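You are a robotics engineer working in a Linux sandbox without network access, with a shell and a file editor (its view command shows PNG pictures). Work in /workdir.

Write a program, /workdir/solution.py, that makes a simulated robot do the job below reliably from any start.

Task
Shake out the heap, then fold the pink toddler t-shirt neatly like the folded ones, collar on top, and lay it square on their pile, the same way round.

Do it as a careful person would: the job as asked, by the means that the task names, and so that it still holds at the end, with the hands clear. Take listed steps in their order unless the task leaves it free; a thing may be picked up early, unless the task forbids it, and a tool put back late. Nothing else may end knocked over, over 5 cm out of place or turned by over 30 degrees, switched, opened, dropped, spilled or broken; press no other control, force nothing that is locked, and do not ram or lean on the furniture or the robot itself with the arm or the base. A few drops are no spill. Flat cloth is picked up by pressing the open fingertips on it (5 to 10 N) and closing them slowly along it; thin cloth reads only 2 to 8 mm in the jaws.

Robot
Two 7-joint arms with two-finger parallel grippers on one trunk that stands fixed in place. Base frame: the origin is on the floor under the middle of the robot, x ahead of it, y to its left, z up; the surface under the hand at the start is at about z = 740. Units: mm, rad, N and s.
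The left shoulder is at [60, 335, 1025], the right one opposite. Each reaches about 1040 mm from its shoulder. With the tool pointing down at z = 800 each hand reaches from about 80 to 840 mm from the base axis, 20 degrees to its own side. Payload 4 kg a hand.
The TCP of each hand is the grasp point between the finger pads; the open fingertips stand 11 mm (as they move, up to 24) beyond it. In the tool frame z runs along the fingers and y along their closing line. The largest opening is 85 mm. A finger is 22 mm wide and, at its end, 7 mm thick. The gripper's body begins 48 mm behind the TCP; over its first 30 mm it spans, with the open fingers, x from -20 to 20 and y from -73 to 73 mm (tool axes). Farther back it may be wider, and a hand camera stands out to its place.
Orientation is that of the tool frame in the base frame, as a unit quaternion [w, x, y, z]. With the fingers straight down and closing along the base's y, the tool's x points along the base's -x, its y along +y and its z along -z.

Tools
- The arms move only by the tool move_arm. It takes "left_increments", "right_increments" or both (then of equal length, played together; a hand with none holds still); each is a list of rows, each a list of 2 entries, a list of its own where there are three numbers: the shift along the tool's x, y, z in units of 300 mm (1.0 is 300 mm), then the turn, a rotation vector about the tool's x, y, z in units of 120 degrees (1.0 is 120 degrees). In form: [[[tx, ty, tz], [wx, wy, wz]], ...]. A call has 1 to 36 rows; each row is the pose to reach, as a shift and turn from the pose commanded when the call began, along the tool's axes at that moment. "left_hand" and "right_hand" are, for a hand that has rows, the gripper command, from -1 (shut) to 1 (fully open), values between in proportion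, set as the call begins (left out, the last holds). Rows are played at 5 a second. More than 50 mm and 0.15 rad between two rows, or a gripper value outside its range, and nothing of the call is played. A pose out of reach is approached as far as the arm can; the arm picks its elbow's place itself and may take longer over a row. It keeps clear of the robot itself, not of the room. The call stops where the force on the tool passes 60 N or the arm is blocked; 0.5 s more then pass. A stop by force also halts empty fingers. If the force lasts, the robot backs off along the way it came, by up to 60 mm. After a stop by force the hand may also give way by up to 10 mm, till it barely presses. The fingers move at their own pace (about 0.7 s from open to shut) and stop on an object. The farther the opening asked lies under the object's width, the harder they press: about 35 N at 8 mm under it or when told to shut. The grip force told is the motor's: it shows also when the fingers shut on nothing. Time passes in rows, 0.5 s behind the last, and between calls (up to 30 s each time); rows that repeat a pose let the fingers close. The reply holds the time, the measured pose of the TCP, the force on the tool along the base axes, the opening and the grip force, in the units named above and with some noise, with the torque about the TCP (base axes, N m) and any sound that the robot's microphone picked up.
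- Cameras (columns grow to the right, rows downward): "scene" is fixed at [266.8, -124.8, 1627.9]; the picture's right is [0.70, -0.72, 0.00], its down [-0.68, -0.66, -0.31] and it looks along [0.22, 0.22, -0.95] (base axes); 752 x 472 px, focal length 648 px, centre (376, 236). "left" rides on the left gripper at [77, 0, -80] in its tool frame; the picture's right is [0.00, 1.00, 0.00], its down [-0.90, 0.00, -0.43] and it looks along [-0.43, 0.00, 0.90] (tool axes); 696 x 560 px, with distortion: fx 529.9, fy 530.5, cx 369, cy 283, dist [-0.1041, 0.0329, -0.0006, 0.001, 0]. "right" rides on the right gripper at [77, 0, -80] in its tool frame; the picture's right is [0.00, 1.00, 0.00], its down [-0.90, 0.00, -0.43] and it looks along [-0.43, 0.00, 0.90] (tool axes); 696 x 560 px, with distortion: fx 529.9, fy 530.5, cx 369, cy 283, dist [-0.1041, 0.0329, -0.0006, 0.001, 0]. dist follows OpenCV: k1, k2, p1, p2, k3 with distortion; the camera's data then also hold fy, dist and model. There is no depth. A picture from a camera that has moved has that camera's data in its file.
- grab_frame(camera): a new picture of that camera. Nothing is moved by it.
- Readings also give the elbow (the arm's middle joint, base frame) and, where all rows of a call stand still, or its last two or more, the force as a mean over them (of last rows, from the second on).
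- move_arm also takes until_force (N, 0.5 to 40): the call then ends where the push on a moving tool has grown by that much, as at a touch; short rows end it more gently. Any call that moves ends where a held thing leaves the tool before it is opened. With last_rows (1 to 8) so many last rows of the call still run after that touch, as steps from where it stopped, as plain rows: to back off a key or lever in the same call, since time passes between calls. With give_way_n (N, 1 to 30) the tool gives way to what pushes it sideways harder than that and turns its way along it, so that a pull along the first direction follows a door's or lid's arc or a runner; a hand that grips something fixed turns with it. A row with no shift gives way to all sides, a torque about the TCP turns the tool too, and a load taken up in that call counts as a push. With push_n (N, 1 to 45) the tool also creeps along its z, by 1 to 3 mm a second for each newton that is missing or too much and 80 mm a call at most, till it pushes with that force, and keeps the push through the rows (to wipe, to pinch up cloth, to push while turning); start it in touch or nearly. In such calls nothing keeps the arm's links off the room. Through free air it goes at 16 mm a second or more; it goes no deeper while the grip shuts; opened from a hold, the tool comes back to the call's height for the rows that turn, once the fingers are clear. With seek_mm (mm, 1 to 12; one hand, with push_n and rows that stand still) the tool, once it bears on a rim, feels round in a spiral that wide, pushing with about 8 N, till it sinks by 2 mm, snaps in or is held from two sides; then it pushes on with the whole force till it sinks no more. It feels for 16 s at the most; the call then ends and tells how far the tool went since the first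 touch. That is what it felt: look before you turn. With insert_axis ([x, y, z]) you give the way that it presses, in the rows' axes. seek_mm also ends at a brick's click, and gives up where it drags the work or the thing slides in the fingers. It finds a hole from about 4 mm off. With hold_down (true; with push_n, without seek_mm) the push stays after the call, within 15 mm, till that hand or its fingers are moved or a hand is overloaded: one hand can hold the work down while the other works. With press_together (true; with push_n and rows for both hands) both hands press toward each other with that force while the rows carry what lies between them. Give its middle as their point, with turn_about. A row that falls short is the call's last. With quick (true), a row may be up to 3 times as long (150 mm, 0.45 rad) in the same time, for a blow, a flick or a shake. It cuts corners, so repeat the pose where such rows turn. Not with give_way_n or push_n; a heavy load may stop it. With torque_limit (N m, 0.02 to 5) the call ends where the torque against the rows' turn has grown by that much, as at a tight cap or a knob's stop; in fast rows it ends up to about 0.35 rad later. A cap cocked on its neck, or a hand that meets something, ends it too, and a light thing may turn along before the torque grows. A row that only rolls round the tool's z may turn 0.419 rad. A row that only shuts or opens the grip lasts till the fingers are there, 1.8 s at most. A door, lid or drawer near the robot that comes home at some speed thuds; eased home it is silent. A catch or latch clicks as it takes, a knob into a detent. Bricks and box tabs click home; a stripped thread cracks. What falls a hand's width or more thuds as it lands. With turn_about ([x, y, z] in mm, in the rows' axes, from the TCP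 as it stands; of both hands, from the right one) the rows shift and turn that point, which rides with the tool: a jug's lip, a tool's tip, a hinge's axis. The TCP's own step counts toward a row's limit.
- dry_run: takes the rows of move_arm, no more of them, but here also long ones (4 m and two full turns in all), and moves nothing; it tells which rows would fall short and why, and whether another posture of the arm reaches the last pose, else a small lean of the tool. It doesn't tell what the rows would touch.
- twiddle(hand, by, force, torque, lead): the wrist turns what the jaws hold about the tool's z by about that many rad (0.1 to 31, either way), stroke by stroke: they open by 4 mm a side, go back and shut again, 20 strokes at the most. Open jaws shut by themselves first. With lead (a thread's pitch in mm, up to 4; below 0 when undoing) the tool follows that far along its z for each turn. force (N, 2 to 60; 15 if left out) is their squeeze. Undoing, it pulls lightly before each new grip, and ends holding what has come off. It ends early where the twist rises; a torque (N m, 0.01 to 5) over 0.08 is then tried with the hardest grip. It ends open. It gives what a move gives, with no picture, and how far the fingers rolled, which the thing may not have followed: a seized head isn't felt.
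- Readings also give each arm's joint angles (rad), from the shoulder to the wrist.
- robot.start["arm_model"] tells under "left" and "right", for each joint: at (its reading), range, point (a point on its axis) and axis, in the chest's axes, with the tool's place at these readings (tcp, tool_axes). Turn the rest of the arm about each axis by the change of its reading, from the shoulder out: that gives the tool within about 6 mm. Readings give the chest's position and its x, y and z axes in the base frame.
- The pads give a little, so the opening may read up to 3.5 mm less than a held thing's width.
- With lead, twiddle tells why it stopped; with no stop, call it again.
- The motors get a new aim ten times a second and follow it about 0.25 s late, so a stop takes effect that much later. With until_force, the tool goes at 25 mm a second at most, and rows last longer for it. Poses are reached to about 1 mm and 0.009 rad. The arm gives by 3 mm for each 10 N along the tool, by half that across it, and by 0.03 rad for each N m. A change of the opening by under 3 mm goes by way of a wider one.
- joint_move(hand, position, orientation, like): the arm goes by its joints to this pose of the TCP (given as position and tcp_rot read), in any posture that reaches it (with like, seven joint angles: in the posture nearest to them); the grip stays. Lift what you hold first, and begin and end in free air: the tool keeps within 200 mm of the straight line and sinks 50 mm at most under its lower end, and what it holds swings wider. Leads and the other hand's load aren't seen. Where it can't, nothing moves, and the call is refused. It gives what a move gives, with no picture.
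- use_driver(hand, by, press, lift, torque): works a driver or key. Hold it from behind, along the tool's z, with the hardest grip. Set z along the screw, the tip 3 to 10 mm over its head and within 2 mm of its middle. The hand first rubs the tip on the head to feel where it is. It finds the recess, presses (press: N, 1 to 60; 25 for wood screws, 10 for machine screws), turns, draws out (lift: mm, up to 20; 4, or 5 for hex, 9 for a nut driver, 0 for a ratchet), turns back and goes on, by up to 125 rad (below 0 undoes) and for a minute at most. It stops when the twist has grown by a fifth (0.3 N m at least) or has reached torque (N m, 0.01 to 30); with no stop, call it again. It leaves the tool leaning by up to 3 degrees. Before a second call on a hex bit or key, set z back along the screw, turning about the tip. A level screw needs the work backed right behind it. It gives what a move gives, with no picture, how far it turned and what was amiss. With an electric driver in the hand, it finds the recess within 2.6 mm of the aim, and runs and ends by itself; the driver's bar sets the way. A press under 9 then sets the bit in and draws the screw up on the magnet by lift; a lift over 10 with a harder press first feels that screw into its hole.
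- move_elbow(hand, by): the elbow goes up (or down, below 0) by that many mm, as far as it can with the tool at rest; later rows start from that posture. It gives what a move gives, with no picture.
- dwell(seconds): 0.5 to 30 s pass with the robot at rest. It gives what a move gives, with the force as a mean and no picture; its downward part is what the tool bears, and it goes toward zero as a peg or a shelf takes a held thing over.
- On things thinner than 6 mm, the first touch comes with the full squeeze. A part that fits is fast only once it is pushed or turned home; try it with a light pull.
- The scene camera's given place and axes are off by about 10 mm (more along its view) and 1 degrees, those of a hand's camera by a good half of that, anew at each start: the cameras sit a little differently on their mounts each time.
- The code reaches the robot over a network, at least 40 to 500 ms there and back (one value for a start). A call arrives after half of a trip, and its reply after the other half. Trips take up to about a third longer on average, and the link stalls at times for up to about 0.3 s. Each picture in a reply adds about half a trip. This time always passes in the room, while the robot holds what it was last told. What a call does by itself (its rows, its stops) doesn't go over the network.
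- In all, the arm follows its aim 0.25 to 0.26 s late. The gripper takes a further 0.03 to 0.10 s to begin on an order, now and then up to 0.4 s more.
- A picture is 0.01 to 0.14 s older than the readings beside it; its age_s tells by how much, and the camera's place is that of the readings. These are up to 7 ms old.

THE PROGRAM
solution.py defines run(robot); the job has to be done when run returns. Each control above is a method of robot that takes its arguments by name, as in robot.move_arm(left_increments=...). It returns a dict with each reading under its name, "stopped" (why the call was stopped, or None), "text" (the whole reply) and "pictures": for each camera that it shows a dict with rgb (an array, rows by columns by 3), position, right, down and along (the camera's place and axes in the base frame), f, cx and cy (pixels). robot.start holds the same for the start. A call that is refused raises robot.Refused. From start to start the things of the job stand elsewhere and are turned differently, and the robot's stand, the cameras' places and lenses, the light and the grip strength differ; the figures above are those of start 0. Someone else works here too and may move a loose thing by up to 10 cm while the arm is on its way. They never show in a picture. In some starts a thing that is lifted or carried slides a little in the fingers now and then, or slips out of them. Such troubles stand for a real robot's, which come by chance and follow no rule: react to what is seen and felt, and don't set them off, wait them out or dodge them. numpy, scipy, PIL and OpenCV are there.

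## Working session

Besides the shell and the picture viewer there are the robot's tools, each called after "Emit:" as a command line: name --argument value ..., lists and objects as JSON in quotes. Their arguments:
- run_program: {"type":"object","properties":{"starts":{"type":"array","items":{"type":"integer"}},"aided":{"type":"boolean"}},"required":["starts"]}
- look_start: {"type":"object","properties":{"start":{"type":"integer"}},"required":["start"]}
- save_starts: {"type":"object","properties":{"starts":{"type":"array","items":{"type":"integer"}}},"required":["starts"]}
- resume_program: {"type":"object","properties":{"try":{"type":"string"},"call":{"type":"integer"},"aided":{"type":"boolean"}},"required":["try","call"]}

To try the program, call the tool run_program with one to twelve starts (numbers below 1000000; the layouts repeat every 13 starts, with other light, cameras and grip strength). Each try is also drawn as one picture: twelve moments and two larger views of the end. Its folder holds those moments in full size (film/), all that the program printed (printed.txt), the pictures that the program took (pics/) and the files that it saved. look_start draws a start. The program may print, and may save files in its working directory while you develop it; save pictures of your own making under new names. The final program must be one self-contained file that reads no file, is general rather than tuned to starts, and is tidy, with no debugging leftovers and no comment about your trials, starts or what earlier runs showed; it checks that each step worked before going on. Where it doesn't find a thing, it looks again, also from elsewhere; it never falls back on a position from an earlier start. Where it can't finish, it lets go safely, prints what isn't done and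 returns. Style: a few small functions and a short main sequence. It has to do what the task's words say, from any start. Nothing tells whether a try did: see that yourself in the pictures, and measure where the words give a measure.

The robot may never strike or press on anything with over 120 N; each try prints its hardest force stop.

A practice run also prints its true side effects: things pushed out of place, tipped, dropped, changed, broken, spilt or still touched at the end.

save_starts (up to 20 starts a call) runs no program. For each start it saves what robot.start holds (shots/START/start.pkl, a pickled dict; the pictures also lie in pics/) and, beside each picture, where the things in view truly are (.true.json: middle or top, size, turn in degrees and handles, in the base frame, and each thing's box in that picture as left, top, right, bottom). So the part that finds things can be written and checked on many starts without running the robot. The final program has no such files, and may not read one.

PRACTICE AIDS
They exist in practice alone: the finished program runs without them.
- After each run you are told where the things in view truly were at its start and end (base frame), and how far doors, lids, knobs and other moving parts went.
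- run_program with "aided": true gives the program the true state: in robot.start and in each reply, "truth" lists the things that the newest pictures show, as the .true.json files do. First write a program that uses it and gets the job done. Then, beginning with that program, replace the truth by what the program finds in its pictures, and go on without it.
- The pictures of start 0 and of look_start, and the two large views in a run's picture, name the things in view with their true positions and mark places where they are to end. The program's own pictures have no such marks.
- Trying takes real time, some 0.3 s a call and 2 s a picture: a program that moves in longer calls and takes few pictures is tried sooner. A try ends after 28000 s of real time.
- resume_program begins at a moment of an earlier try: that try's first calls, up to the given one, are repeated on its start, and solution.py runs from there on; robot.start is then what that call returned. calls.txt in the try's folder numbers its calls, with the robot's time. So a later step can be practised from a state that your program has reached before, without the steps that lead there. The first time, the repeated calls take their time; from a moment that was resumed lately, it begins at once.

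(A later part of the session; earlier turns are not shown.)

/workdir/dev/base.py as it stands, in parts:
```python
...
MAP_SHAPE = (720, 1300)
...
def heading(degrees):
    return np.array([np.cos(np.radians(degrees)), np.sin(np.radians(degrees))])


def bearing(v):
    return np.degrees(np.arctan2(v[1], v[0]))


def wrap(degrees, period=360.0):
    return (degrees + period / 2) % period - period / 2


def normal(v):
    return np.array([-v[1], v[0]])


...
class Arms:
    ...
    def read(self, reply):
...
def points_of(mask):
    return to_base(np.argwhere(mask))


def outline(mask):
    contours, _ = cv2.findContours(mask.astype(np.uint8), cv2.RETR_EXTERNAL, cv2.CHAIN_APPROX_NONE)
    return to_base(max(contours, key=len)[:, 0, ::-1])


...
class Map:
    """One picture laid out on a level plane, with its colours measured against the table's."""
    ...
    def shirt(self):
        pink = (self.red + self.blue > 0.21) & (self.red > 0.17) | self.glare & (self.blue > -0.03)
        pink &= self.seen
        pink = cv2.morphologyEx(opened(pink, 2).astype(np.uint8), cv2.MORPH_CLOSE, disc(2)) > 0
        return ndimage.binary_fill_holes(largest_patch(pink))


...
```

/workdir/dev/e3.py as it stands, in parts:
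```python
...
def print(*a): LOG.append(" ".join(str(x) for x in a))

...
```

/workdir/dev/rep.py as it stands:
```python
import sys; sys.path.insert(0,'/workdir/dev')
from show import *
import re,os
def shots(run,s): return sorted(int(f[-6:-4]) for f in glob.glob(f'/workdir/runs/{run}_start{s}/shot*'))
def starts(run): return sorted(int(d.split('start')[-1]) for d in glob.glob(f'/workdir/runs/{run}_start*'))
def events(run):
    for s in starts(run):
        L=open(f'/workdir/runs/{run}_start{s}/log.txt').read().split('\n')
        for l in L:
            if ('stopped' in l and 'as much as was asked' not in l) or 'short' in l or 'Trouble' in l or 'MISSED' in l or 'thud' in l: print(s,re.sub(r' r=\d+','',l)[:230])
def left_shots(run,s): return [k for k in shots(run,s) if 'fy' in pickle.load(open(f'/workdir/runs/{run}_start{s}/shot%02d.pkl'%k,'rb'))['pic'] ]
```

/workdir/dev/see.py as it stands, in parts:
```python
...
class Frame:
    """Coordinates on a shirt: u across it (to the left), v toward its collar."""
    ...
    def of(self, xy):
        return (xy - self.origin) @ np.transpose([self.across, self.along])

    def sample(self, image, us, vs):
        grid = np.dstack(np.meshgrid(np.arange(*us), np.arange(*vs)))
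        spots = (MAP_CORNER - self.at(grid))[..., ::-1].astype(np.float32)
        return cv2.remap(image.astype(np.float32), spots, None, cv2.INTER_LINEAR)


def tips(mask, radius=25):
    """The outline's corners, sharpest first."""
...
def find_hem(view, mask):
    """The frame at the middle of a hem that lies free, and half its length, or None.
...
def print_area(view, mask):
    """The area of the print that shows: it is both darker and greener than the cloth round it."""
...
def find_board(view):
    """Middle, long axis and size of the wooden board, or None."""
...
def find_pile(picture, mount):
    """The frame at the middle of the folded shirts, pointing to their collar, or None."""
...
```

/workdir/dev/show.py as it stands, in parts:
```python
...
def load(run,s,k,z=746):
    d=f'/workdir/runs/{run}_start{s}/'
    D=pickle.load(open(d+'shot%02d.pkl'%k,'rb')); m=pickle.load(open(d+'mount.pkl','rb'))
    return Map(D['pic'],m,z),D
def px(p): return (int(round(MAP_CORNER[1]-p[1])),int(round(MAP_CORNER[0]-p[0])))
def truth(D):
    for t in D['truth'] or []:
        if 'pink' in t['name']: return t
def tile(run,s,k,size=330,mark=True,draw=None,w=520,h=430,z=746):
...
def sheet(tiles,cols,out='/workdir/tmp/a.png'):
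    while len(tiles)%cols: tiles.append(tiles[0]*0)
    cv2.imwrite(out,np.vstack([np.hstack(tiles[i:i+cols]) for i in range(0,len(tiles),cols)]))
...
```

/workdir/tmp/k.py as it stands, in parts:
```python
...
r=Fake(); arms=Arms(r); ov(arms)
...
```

View /workdir/tmp/a.png

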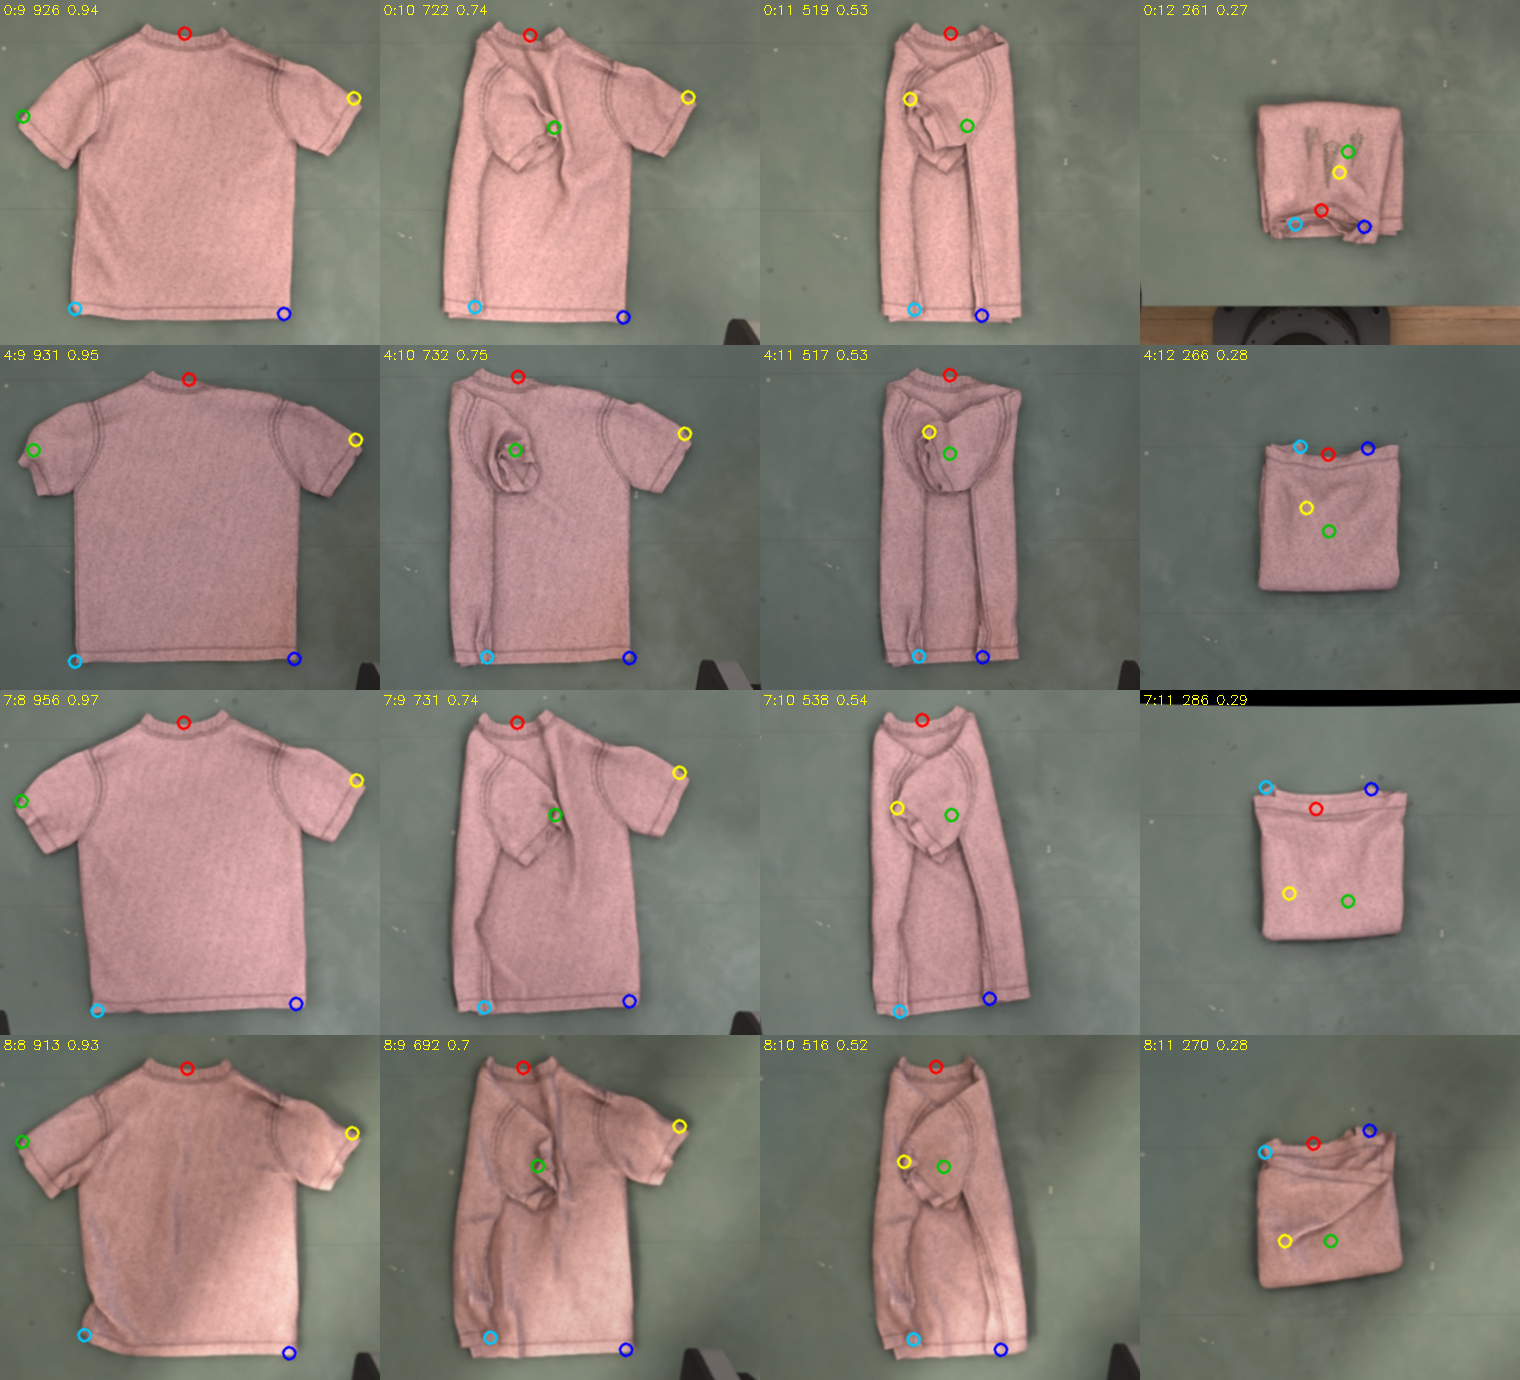

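View /workdir/runs/009_start4/film.png

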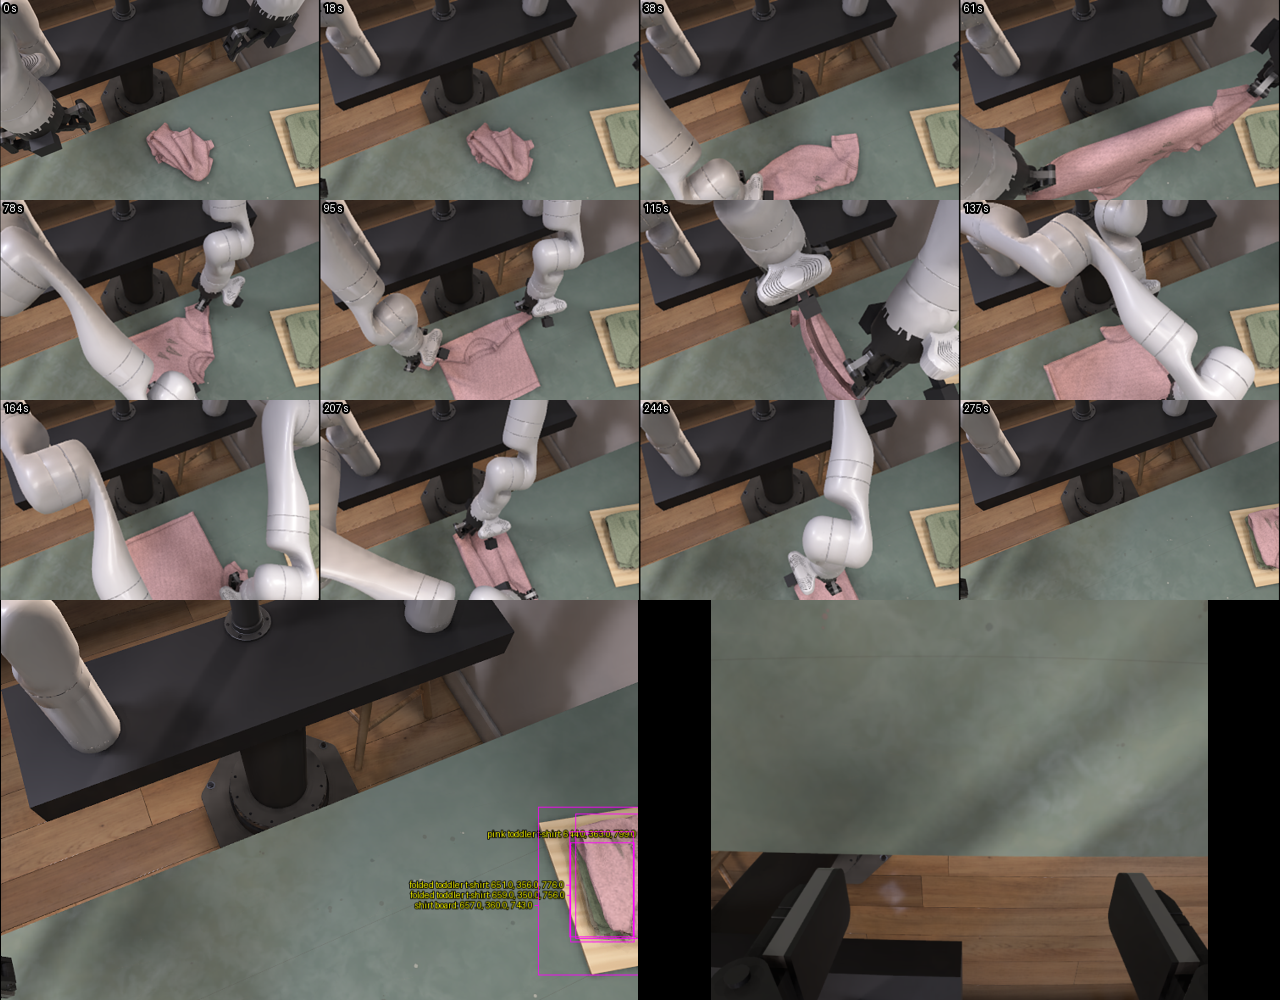

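```bash
cd /workdir && cat > tmp/v.py <<'E'
import sys; sys.path.insert(0,'/workdir/dev')
from rep import *
T=[]
for s in (2,11,10):
    n=shots('009',s)[-1]
    T+= [tile('009',s,k,size=380,w=440,h=400) for k in (n-5,n-4,n-3)]+[tile('009',s,n,size=380,w=440,h=400,z=790)]
sheet(T,4)
for s in (0,4,7,2,8,11):
    n=shots('009',s)[-1]
    D=pickle.load(open(f'/workdir/runs/009_start{s}/shot%02d.pkl'%n,'rb'))
    print(s,truth(D))
print([t for t in D['truth'] if 'folded' in t['name']])
E
python tmp/v.py; tail -17 runs/009_start10/log.txt | cut -c1-200; tail -15 runs/009_start7/log.txt | cut -c1-200
```

```text
0 {'name': 'pink toddler t-shirt', 'centre': [618.0, 317.0, 799.0], 'corners': [[529.0, 267.0, 803.0], [673.0, 221.0, 797.0], [723.0, 374.0, 790.0], [583.0, 411.0, 799.0]], 'top_z': 826.0, 'own_corners': [[711.0, 340.0, 797.0], [678.0, 254.0, 799.0], [614.0, 342.0, 798.0], [638.0, 330.0, 791.0]], 'lies_open': 0.28, 'neck': [684.0, 276.0, 799.0]}
4 {'name': 'pink toddler t-shirt', 'centre': [644.0, 363.0, 799.0], 'corners': [[560.0, 300.0, 812.0], [707.0, 268.0, 801.0], [727.0, 438.0, 780.0], [591.0, 443.0, 820.0]], 'top_z': 836.0, 'own_corners': [[734.0, 421.0, 790.0], [717.0, 305.0, 795.0], [648.0, 362.0, 802.0], [670.0, 333.0, 793.0]], 'lies_open': 0.28, 'neck': [724.0, 340.0, 791.0]}
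7 {'name': 'pink toddler t-shirt', 'centre': [586.0, 445.0, 797.0], 'corners': [[493.0, 475.0, 812.0], [565.0, 347.0, 811.0], [709.0, 422.0, 785.0], [618.0, 561.0, 784.0]], 'top_z': 834.0, 'own_corners': [[618.0, 561.0, 784.0], [710.0, 426.0, 794.0], [556.0, 452.0, 795.0], [604.0, 391.0, 798.0]], 'lies_open': 0.31, 'neck': [675.0, 477.0, 790.0]}
2 {'name': 'pink toddler t-shirt', 'centre': [627.0, 361.0, 801.0], 'corners': [[536.0, 399.0, 812.0], [621.0, 262.0, 809.0], [747.0, 350.0, 792.0], [647.0, 478.0, 765.0]], 'top_z': 835.0, 'own_corners': [[646.0, 473.0, 757.0], [730.0, 356.0, 785.0], [613.0, 393.0, 802.0], [624.0, 329.0, 799.0]], 'lies_open': 0.31, 'neck': [714.0, 397.0, 783.0]}
8 {'name': 'pink toddler t-shirt', 'centre': [517.0, 422.0, 801.0], 'corners': [[451.0, 494.0, 817.0], [461.0, 344.0, 816.0], [629.0, 388.0, 779.0], [595.0, 510.0, 789.0]], 'top_z': 834.0, 'own_corners': [[598.0, 504.0, 795.0], [597.0, 354.0, 802.0], [497.0, 428.0, 796.0], [502.0, 367.0, 793.0]], 'lies_open': 0.29, 'neck': [616.0, 428.0, 783.0]}
11 {'name': 'pink toddler t-shirt', 'centre': [563.0, 342.0, 803.0], 'corners': [[483.0, 389.0, 825.0], [534.0, 252.0, 813.0], [667.0, 310.0, 793.0], [611.0, 442.0, 798.0]], 'top_z': 838.0, 'own_corners': [[617.0, 438.0, 803.0], [666.0, 320.0, 791.0], [532.0, 368.0, 798.0], [558.0, 313.0, 791.0]], 'lies_open': 0.27, 'neck': [651.0, 381.0, 785.0]}
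[{'name': 'folded toddler t-shirt', 'centre': [570.0, 342.0, 776.0], 'size': [163.0, 178.0, 20.0], 'yaw': -63.0, 'tilt': 0, 'foot_top_z': [766.0, 786.0]}, {'name': 'folded toddler t-shirt', 'centre': [574.0, 353.0, 756.0], 'size': [163.0, 178.0, 20.0], 'yaw': -66.0, 'tilt': 0, 'foot_top_z': [744.0, 768.0]}]
#140 pinch<transfer t=294.5 r=2999 
#141 pinch<transfer t=296.8 r=3003 | l [423, -61, 773] F[0.1, 0.0, -0.5] w29.6 e129 
#142 pinch<transfer t=298.3 r=3009 | l [424, -61, 767] F[-0.5, 0.2, 0.3] w29.6 e128 
#143 pinch<transfer t=299.9 r=3019 | l [424, -62, 765] F[-0.8, 1.3, 6.5] w30.0 e125 
#144 pinch<transfer t=301.4 r=3032 | l [425, -62, 766] F[0.3, 0.3, 5.8] w2.4 e125 
#145 carry<transfer t=308.5 r=3080 | l [580, -50, 820] F[0.4, 0.0, 0.4] w2.4 e147 
#146 carry<tow t=310.8 r=3097 | l [648, 81, 825] F[-1.0, 0.0, -0.8] w2.4 e201 
#147 carry<tow t=314.4 r=3130 | l [805, 394, 824] F[-0.1, 0.5, -0.5] w2.4 e374 
#148 carry<tow t=319.4 r=3173 | l [574, 453, 881] F[0.3, -0.1, -0.4] w2.4 e331 
#149 carry<tow t=321.8 r=3199 | l [474, 446, 825] F[0.5, -0.7, 0.4] w2.4 e333 
#150 let_go<transfer t=323.3 r=3209 | l [474, 446, 825] F[1.0, 0.2, 0.3] w30.3 e334 
#151 transfer<run t=324.9 r=3217 | l [447, 443, 849] F[-0.7, 0.9, 0.4] w30.3 e330 
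#152 withdraw<look t=327.7 r=3220 | l [451, 505, 977] F[-0.7, -0.7, -0.1] w30.3 e344 | r [500, -479, 1000] F[-0.7, 0.2, 0.1] w29.8 e-528 
#153 withdraw<look t=329.2 r=3221 
#154 look<run t=332.0 r=3224 | l [510, 454, 1151] F[-0.5, -0.2, 0.6] w85.2 e355 | r [501, -480, 1001] F[0.0, 1.5, 0.1] w85.1 e-528 
#155 look<run t=333.6 r=3225 
#156 snap<look<run shot14 (0.28, [[552.0, 405.0, 804.0], [575.0, 425.0, 801.0], [694.0, 421.0, 778.0], [672.0, 435.0, 763.0]], [765.0, 367.0, 742.0], 833.0)
#122 pinch<transfer t=217.2 r=2485 | l [615, -67, 852] F[1.2, -0.1, 0.6] w30.4 e117 | r [500, -480, 1000] F[-0.3, -1.5, 0.5] w29.6 e-487 
#123 pinch<transfer t=218.5 r=2487 
#124 pinch<transfer t=219.9 r=2498 | l [612, -68, 772] F[0.0, 0.2, 2.8] w30.4 e112 
#125 pinch<transfer t=221.1 r=2527 | l [612, -67, 772] F[-0.6, -0.7, 6.4] w30.4 e109 
#126 pinch<transfer t=222.3 r=2573 | l [613, -68, 773] F[0.0, 0.3, 6.6] w5.2 e113 
#127 carry<transfer t=229.1 r=2842 | l [763, -56, 818] F[-0.3, 0.0, 0.4] w4.4 e152 
#128 carry<tow t=231.5 r=2870 | l [795, 106, 825] F[-0.4, 0.0, -0.3] w3.9 e210 
#129 carry<tow t=235.3 r=2906 | l [864, 481, 824] F[-0.1, 0.5, -0.3] w3.9 e398 
#130 carry<tow t=239.9 r=2959 | l [626, 464, 879] F[-1.0, 0.8, -0.4] w3.7 e320 
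#131 carry<tow t=242.1 r=2990 | l [535, 415, 826] F[0.6, 0.6, 2.2] w3.9 e289 
#132 let_go<transfer t=243.3 r=3006 | l [534, 415, 824] F[-0.2, -0.2, 0.1] w29.7 e288 
#133 transfer<run t=244.5 r=3016 | l [512, 404, 849] F[0.5, -0.7, -0.4] w29.9 e281 
#134 withdraw<look t=246.1 r=3018 | l [512, 463, 978] F[0.5, -0.4, 0.0] w29.9 e309 | r [500, -480, 1000] F[-0.3, -0.4, -0.3] w29.6 e-483 
#135 look<run t=248.6 r=3021 | l [564, 456, 1150] F[0.4, 0.2, -0.4] w85.1 e442 | r [500, -479, 1000] F[0.4, -1.1, 0.4] w85.2 e-483 
#136 snap<look<run shot13 (0.31, [[618.0, 561.0, 784.0], [710.0, 426.0, 794.0], [556.0, 452.0, 795.0], [604.0, 391.0, 798.0]], [675.0, 477.0, 790.0], 834.0)
```

View /workdir/tmp/a.png

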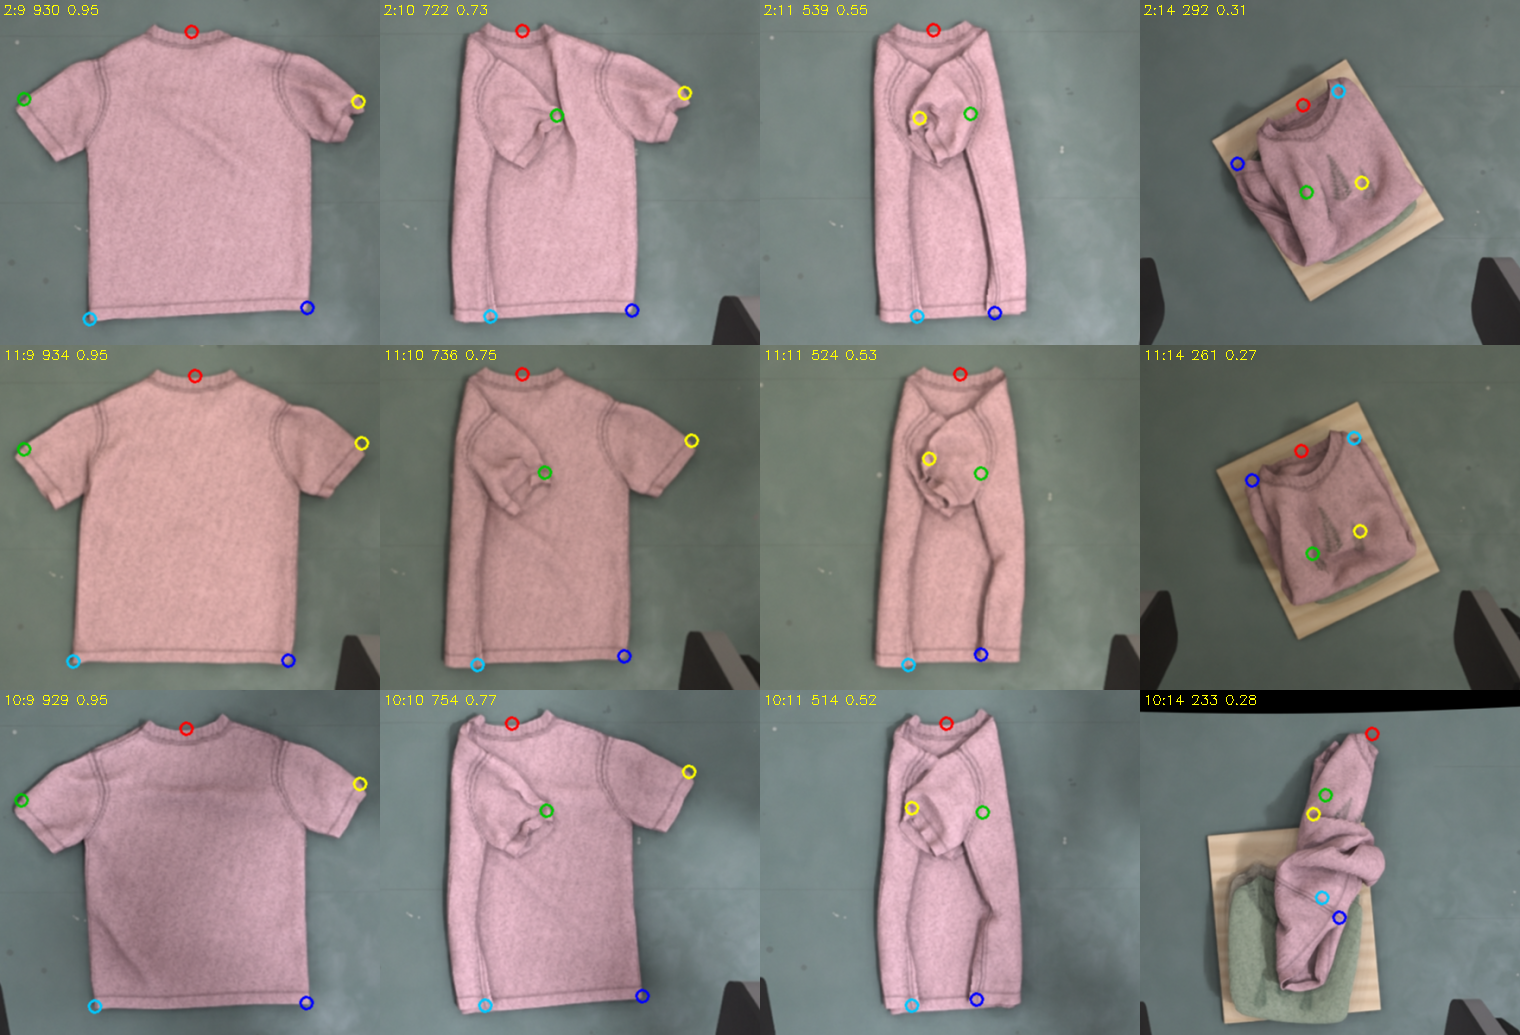

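```bash
cd /workdir && grep -h "^mount" runs/009_start*/log.txt; cat > tmp/v.py <<'E'
import sys; sys.path.insert(0,'/workdir/dev')
from rep import *
log=lambda *a:None
exec(open('/workdir/dev/see.py').read())
def rectangle(mask, along):
    corners = cv2.boxPoints(cv2.minAreaRect(outline(mask).astype(np.float32)))
    turn = wrap(bearing(corners[1] - corners[0]) - bearing(along), 90)
    frame = Frame(corners.mean(axis=0), heading(bearing(along) + turn))
    size = np.ptp(frame.of(corners), axis=0)
    return frame, size, mask.sum() / size.prod()
for s in (0,4,7,2,8,11,5,10):
    n=shots('009',s)[-1]
    M,D=load('009',s,n-2,752); f,size,fill=rectangle(M.shirt(),[1,0]); print(s,'packet',np.round(f.origin),round(bearing(f.along)),np.round(size),round(fill,2),print_area(M,M.shirt()))
    M,D=load('009',s,n-1,752); m=pickle.load(open(f'/workdir/runs/009_start{s}/mount.pkl','rb')); P=find_pile(D['pic'],m)
    M,D=load('009',s,n,800); f,size,fill=rectangle(M.shirt(),P.along); print('   final',np.round(P.of(f.origin)),round(bearing(f.along)-bearing(P.along)),np.round(size),round(fill,2),print_area(M,M.shirt()), np.round(P.of(points_of(M.shirt()).mean(0))))
    b=find_board(Map(D['pic'],m,745)); print('   board',np.round(P.of(b[0].origin)),np.round(b[1]))
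ims=[pickle.load(open(f'/workdir/runs/009_start{s}/shot08.pkl','rb'))['pic']['rgb'][:,:,::-1] for s in (9,3)]
cv2.imwrite('tmp/a.png',np.hstack(ims))
E
python tmp/v.py
```

```text
mount [0.1473, 2.4353, 6.2996, -0.0061, 0.0019, 0.0002, -0.0022] 1531
mount [-3.3681, -2.0715, 0.755, -0.004, 0.0019, -0.0023, -0.0042] 1104
mount [0.3062, 7.3688, -1.0346, 0.0108, 0.0071, -0.0028, 0.0002] 508
mount [4.0254, 3.7983, -8.8609, 0.0029, -0.0055, -0.0024, 0.0021] 1572
mount [4.2642, 4.7644, 8.8057, -0.0037, -0.0095, 0.0068, -0.0023] 1147
mount [4.2017, -1.9888, -2.1869, 0.0027, 0.0075, -0.0064, -0.0034] 2429
mount [2.7293, -4.5342, -11.2145, 0.0017, 0.0032, -0.008, 0.0008] 1182
mount [2.8573, 0.1225, -1.88, -0.0019, 0.0072, -0.004, -0.0018] 2666
mount [0.2904, -1.2926, 5.0411, -0.0059, 0.0004, -0.0142, 0.0015] 2059
mount [-4.4912, 2.1821, 1.103, -0.002, 0.0088, 0.0063, -0.0011] 703
mount [5.2647, -0.5695, -7.0144, 0.0057, 0.0041, -0.0072, -0.0002] 544
mount [-2.7857, -3.7155, -1.588, 0.0045, 0.0089, -0.0013, 0.002] 1289
0 packet [505. -61.] 0 [168. 164.] 0.93 1124
   final [-1. -1.] -5 [171. 165.] 0.92 698 [-5. -0.]
   board [4. 7.] [201. 241.]
4 packet [663. -72.] -1 [163. 172.] 0.93 0
   final [6. 1.] 3 [176. 174.] 0.88 911 [ 4. -0.]
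   board [6. 7.] [202. 240.]
7 packet [690. -65.] 0 [176. 178.] 0.89 0
   final [8. 4.] 0 [177. 177.] 0.88 1053 [2. 2.]
   board [4. 7.] [202. 241.]
2 packet [669. -56.] 1 [173. 170.] 0.94 0
   final [ 6. 15.] 1 [183. 174.] 0.87 797 [ 3. 12.]
   board [6. 8.] [204. 241.]
8 packet [677. -72.] 3 [167. 179.] 0.88 0
   final [-3. 14.] 2 [169. 179.] 0.89 1102 [-2.  8.]
   board [4. 7.] [201. 241.]
11 packet [672. -76.] 2 [168. 173.] 0.92 0
   final [ 3. 12.] -1 [161. 170.] 0.91 896 [1. 8.]
   board [4. 8.] [201. 241.]
5 packet [582. -78.] -3 [170. 344.] 0.89 0
   final [-39.  53.] 40 [233. 147.] 0.71 0 [-37.  50.]
   board [-21.  29.] [253. 282.]
10 packet [582. -54.] 3 [170. 339.] 0.87 0
   final [-44.  69.] -25 [116. 303.] 0.63 161 [-38.  69.]
   board [-5. 63.] [221. 354.]
```

View /workdir/tmp/a.png

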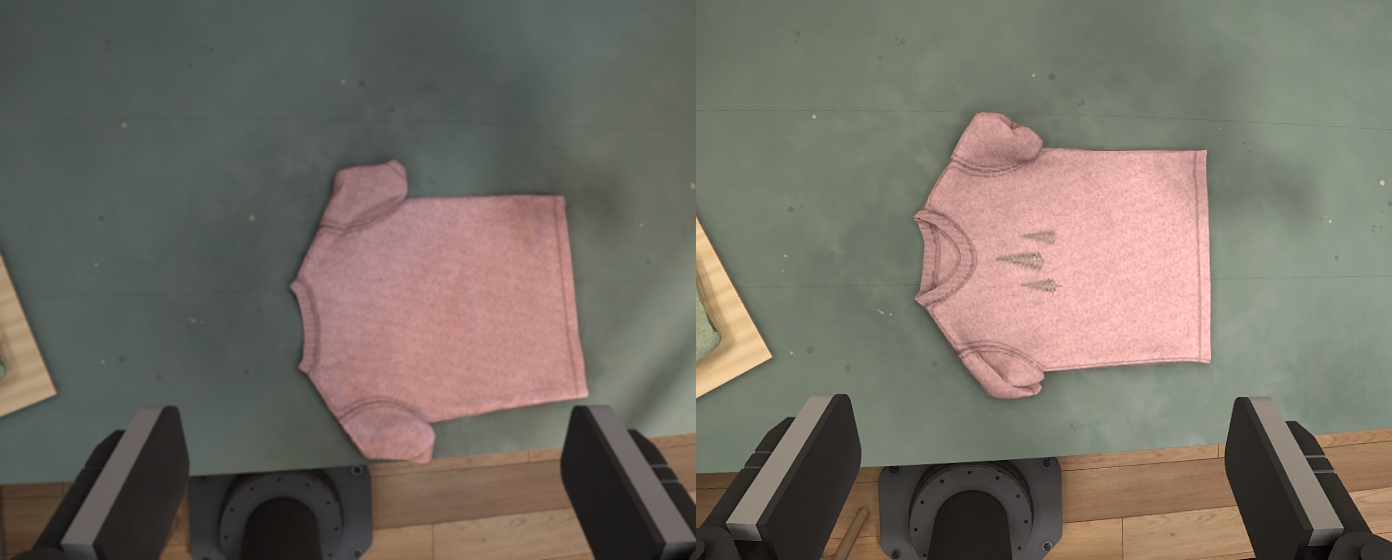

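```bash
cd /workdir && cat > tmp/cache.py <<'E'
import sys; sys.path.insert(0,'/workdir/dev')
from rep import *
out=[]
for run in ('007','008','009'):
    for s in starts(run):
        for k in shots(run,s):
            if k<5: continue
            try: M,D=load(run,s,k,745)
            except Exception as e: continue
            t=truth(D)
            if not t or 'fy' not in D['pic']: continue
            m=M.shirt()
            if m.sum()<10000 or t['centre'][1]>150: continue
            out.append(dict(id=(run,s,k),mask=np.packbits(m),grey=M.grey.astype(np.float16),t=t))
pickle.dump(out,open('tmp/cache.pkl','wb')); print(len(out))
E
time python tmp/cache.py; cat > tmp/h.py <<'E'
import sys; sys.path.insert(0,'/workdir/dev')
from rep import *
log=lambda *a:None
exec(open('/workdir/dev/see.py').read())
class Vw: pass
miss=[];false=[];hit=0
for c in pickle.load(open('tmp/cache.pkl','rb')):
    m=np.unpackbits(c['mask'])[:720*1300].reshape(MAP_SHAPE)>0; v=Vw(); v.grey=c['grey'].astype(np.float32)
    a,b=np.array(c['t']['own_corners'])[:2,:2]; rim=outline(m)
    free=np.linalg.norm(a-b)>200 and all(np.linalg.norm(rim-p,axis=1).min()<22 for p in (a,b,(a+b)/2))
    h=find_hem(v,m)
    ok=h and np.linalg.norm(h[0].origin-(a+b)/2)<35
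    if ok: hit+=1
    elif h: false.append(c['id'])
    elif free: miss.append(c['id'])
print(hit,'miss',miss,'false',false)
def draw(im,M,D):
    for p in tips(M.shirt()): cv2.circle(im,px(p),3,(255,255,255),-1)
sheet([tile(*i,size=300,draw=draw) for i in (miss+false)[:20]],5)
E
time python tmp/h.py
```

```text
274
99 miss [('007', 0, 6), ('007', 2, 5), ('007', 3, 6), ('007', 7, 6), ('007', 9, 5), ('007', 10, 6), ('007', 10, 10), ('007', 11, 5), ('009', 1, 6), ('009', 9, 9), ('009', 11, 5)] false [('007', 4, 10), ('007', 7, 9), ('007', 11, 9), ('008', 3, 10), ('008', 4, 10), ('008', 8, 9), ('008', 9, 12), ('008', 10, 10), ('009', 0, 10), ('009', 4, 10), ('009', 5, 10), ('009', 6, 9), ('009', 7, 5), ('009', 7, 9), ('009', 8, 9)]
real	1m8.961s
user	1m5.704s
sys	0m6.966s

real	0m24.014s
user	0m22.201s
sys	0m2.417s
```

View /workdir/tmp/a.png

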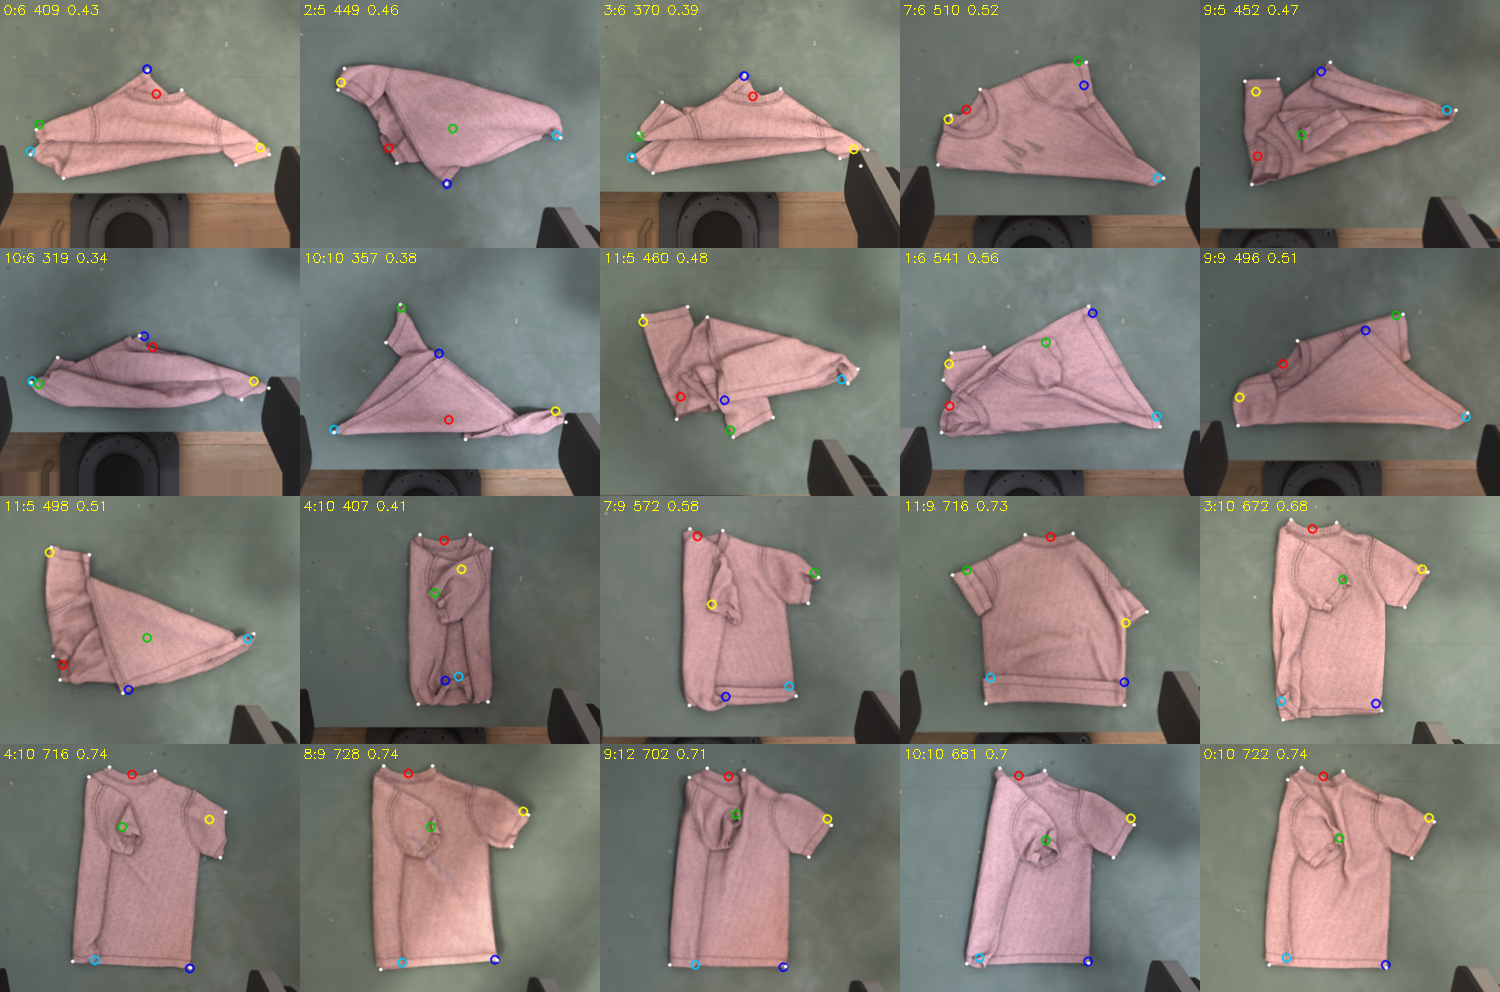

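```bash
cd /workdir && cat > tmp/h.py <<'E'
import sys; sys.path.insert(0,'/workdir/dev')
from rep import *
log=lambda *a:None
exec(open('/workdir/dev/see.py').read())
rows=[]
for c in pickle.load(open('tmp/cache.pkl','rb')):
    mask=np.unpackbits(c['mask'])[:720*1300].reshape(MAP_SHAPE)>0; G=c['grey'].astype(np.float32)
    a,b=np.array(c['t']['own_corners'])[:2,:2]
    depth = cv2.distanceTransform(mask.astype(np.uint8), cv2.DIST_L2, 5)
    for left, right in permutations(tips(mask), 2):
        half = np.linalg.norm(left - right) / 2
        frame = Frame((left + right) / 2, normal(right - left))
        if not 108 < half < 145: continue
        crooked = 1 - frame.sample(mask, (35 - half, half - 35), (14, 34)).mean()
        crooked += frame.sample(mask, (-half, half), (-35, -18)).mean()
        if crooked > 0.12: continue
        askew = 1 - frame.sample(mask, (14 - half, half - 14), (14, 130)).mean()
        askew += sum(frame.sample(mask, (u, u + 15), (-15, 120)).mean() for u in (half + 20, -half - 35)) / 2
        inward, grey = (frame.sample(image, (30 - half, half - 30), (-18, 45)) for image in (depth, G))
        shade = np.array([grey[np.abs(inward - d) < 1].mean() for d in range(6, 24)])
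        stitch = np.max(np.minimum(shade[:8], shade[10:]) - shade[5:13])
        rows.append((np.linalg.norm(frame.origin-(a+b)/2)<22 and np.linalg.norm(a-b)>200,askew<0.08,round(float(stitch),3),round(half),round(crooked,2),c['id']))
for t in (True,False):
    for q in (True,False):
        R=sorted([r[2:] for r in rows if r[0]==t and r[1]==q]); print('true' if t else 'false','square' if q else 'askew',len(R))
        print('  ',[(r[0],r[1]) for r in (R[:14] if t else R[-22:])]); print('   half',min(r[1] for r in R),max(r[1] for r in R))
E
python tmp/h.py; cat dev/fake.py tmp/k.py
```

```text
true square 92
   [(0.001, 126), (0.012, 120), (0.034, 123), (0.041, 112), (0.044, 122), (0.051, 111), (0.053, 126), (0.057, 123), (0.061, 124), (0.073, 127), (0.078, 124), (0.079, 116), (0.08, 126), (0.08, 126)]
   half 111 136
true askew 8
   [(-0.019, 117), (0.002, 125), (0.005, 110), (0.04, 119), (0.054, 122), (0.088, 109), (0.114, 109), (0.153, 114)]
   half 109 125
false square 35
   [(0.008, 144), (0.009, 119), (0.01, 132), (0.022, 130), (0.034, 119), (0.037, 126), (0.041, 130), (0.043, 125), (0.052, 125), (0.053, 144), (0.057, 133), (0.058, 108), (0.062, 116), (0.063, 126), (0.07, 124), (0.079, 117), (0.084, 123), (0.092, 115), (0.1, 125), (0.109, 116), (0.128, 113), (0.137, 113)]
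   half 108 144
false askew 142
   [(0.041, 130), (0.041, 130), (0.043, 111), (0.043, 113), (0.043, 115), (0.043, 126), (0.044, 110), (0.044, 116), (0.044, 129), (0.045, 129), (0.046, 120), (0.052, 129), (0.053, 109), (0.053, 110), (0.059, 109), (0.062, 138), (0.064, 112), (0.074, 127), (0.089, 108), (0.112, 130), (0.12, 131), (0.121, 133)]
   half 108 144
"""Kinematic stand-in: replays recorded pictures, follows rows with my own IK, reports gaps and reach errors."""
import sys,pickle,os; sys.path.insert(0,'/workdir/dev')
import kin,kin2,numpy as np
from scipy.spatial.transform import Rotation as R
class Fake:
    Refused=RuntimeError
    def __init__(s,start=3,pics=None,quiet=False):
        s.start=pickle.load(open(f'/workdir/shots/{start}/start.pkl','rb')); s.M=s.start['arm_model']; s.pics=pics; s.t=0; s.quiet=quiet
        s.p={h:np.array(s.start[h+'_position'],float) for h in ('left','right')}
        s.R={h:R.from_quat(np.roll(s.start[h+'_tcp_rot'],-1)) for h in s.p}
        s.q={h:np.array(s.M[h]['at']) for h in s.p}; s.pts={h:kin.fk(s.M[h],s.q[h])[2] for h in s.p}; s.w={h:85 for h in s.p}
    def reply(s):
        r=dict(stopped=None,text='',time=s.t)
        for h in s.p: r.update({h+'_position':s.p[h].copy(),h+'_tcp_rot':np.roll(s.R[h].as_quat(),1),h+'_force':[0,0,6],h+'_gripper_width':s.w[h],h+'_elbow':s.pts[h][3]})
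        return r
    def dwell(s,seconds): return s.reply()
    def grab_frame(s,camera): return dict(s.reply(),pictures={camera:s.pics.pop(0) if camera=='left' else {}})
    def move_arm(s,**k):
        H=[h for h in s.p if h+'_increments' in k]; p0=dict(s.p); R0=dict(s.R); gap=1e9; err=0; q7=0; ey=0; low=1e9
        n=len(k[H[0]+'_increments']); assert n<=36
        for i in range(n):
            for h in H:
                t,w=k[h+'_increments'][i]; p=p0[h]+R0[h].apply(np.array(t)*300); r=R0[h]*R.from_rotvec(np.array(w)*120,degrees=True)
                f=3 if k.get('quick') else 1
                assert np.linalg.norm(p-s.p[h])<=50*f and (s.R[h].inv()*r).magnitude()<=.15*f,('row too long',np.linalg.norm(p-s.p[h]),(s.R[h].inv()*r).magnitude())
                s.p[h],s.R[h]=p,r
                s.q[h],e,a,s.pts[h]=kin.ik(s.M[h],s.q[h],p,r.as_matrix()); err=max(err,e+300*a); q7=max(q7,abs(s.q[h][6])); ey=max(ey,s.pts['left'][:,1].max())
            c=[np.vstack([np.linspace(a,b,12) for L in [[s.pts[h][1],s.pts[h][3],s.pts[h][5],s.p[h]-s.R[h].apply([0,0,100])]] for a,b in zip(L,L[1:])]) for h in s.p]
            gap=min(gap,np.linalg.norm(c[0][:,None]-c[1],axis=2).min()-92)
            if k.get('until_force') and i>=2: break
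        for h in H:
            if h+'_hand' in k: s.w[h]=max(4,(k[h+'_hand']+1)*42.5)
        s.t+=n*.2+.6
        if gap<50 or err>3 or q7>2.9 or ey>520:
            f=sys._getframe(1); N=[]
            while f: N.append(f.f_code.co_name); f=f.f_back
            print('  ',[x for x in N if x not in('play','move','call','<module>')][:3],'gap %.0f err %.0f q7 %.1f ey %.0f'%(gap,err,q7,ey),{h:np.round(s.p[h]).tolist() for h in H})
        return dict(s.reply(),stopped='force' if k.get('until_force') else None)
import sys; sys.path.insert(0,'dev')
from fake import *
exec(open('solution.py').read().split('# ---- development')[0]); log=lambda *a:None
V.update(sweep=30,open=24,shoulder=125,arch=.8,skew=20)
TPL=np.array([(126,0),(126,200),(168,190),(212,253),(105,308),(47,338),(0,325)]); TPL=np.vstack([TPL,(TPL*[-1,1])[::-1]])
def mk(fr,poly=TPL):
    m=np.zeros(MAP_SHAPE,'u1'); cv2.fillPoly(m,[(MAP_CORNER-fr.at(poly))[:,::-1].astype('i4')],1); return m>0
def ov(arms,c=(556,MIDDLE),h=1240):
    withdraw(arms); y=max(c[1],-50)
    arms.move({"left":[np.array([c[0]-36,y,h,180,25,np.degrees(np.arctan2(c[1]-y,600))])],"right":[PARK["right"]]},step=90,quick=True)
r=Fake(); arms=Arms(r); ov(arms)
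fr=Frame((570,-303),(0,1)); m=mk(fr); hang_by_shoulders(arms,m,fr,1); ov(arms)
fr=Frame((410,-70),(1,0))
V['way']='collar';print('half'); half_fold(arms,fr,mk(fr,np.array([(80,0),(80,325),(-80,325),(-80,0)]))); ov(arms)
for way in ('collar','flip'):
  V['way']=way
  for c,d in [((660,306),20),((598,450),29),((651,356),-13),((522,421),4),((524,349),21)]:
    a,b=(0,170) if way=='collar' else (150,325)
    print('transfer',way,c); ov(arms,c,1150); transfer(arms,fr,mk(fr,np.array([(80,a),(80,b),(-80,b),(-80,a)])),Frame(c,heading(d)))
```

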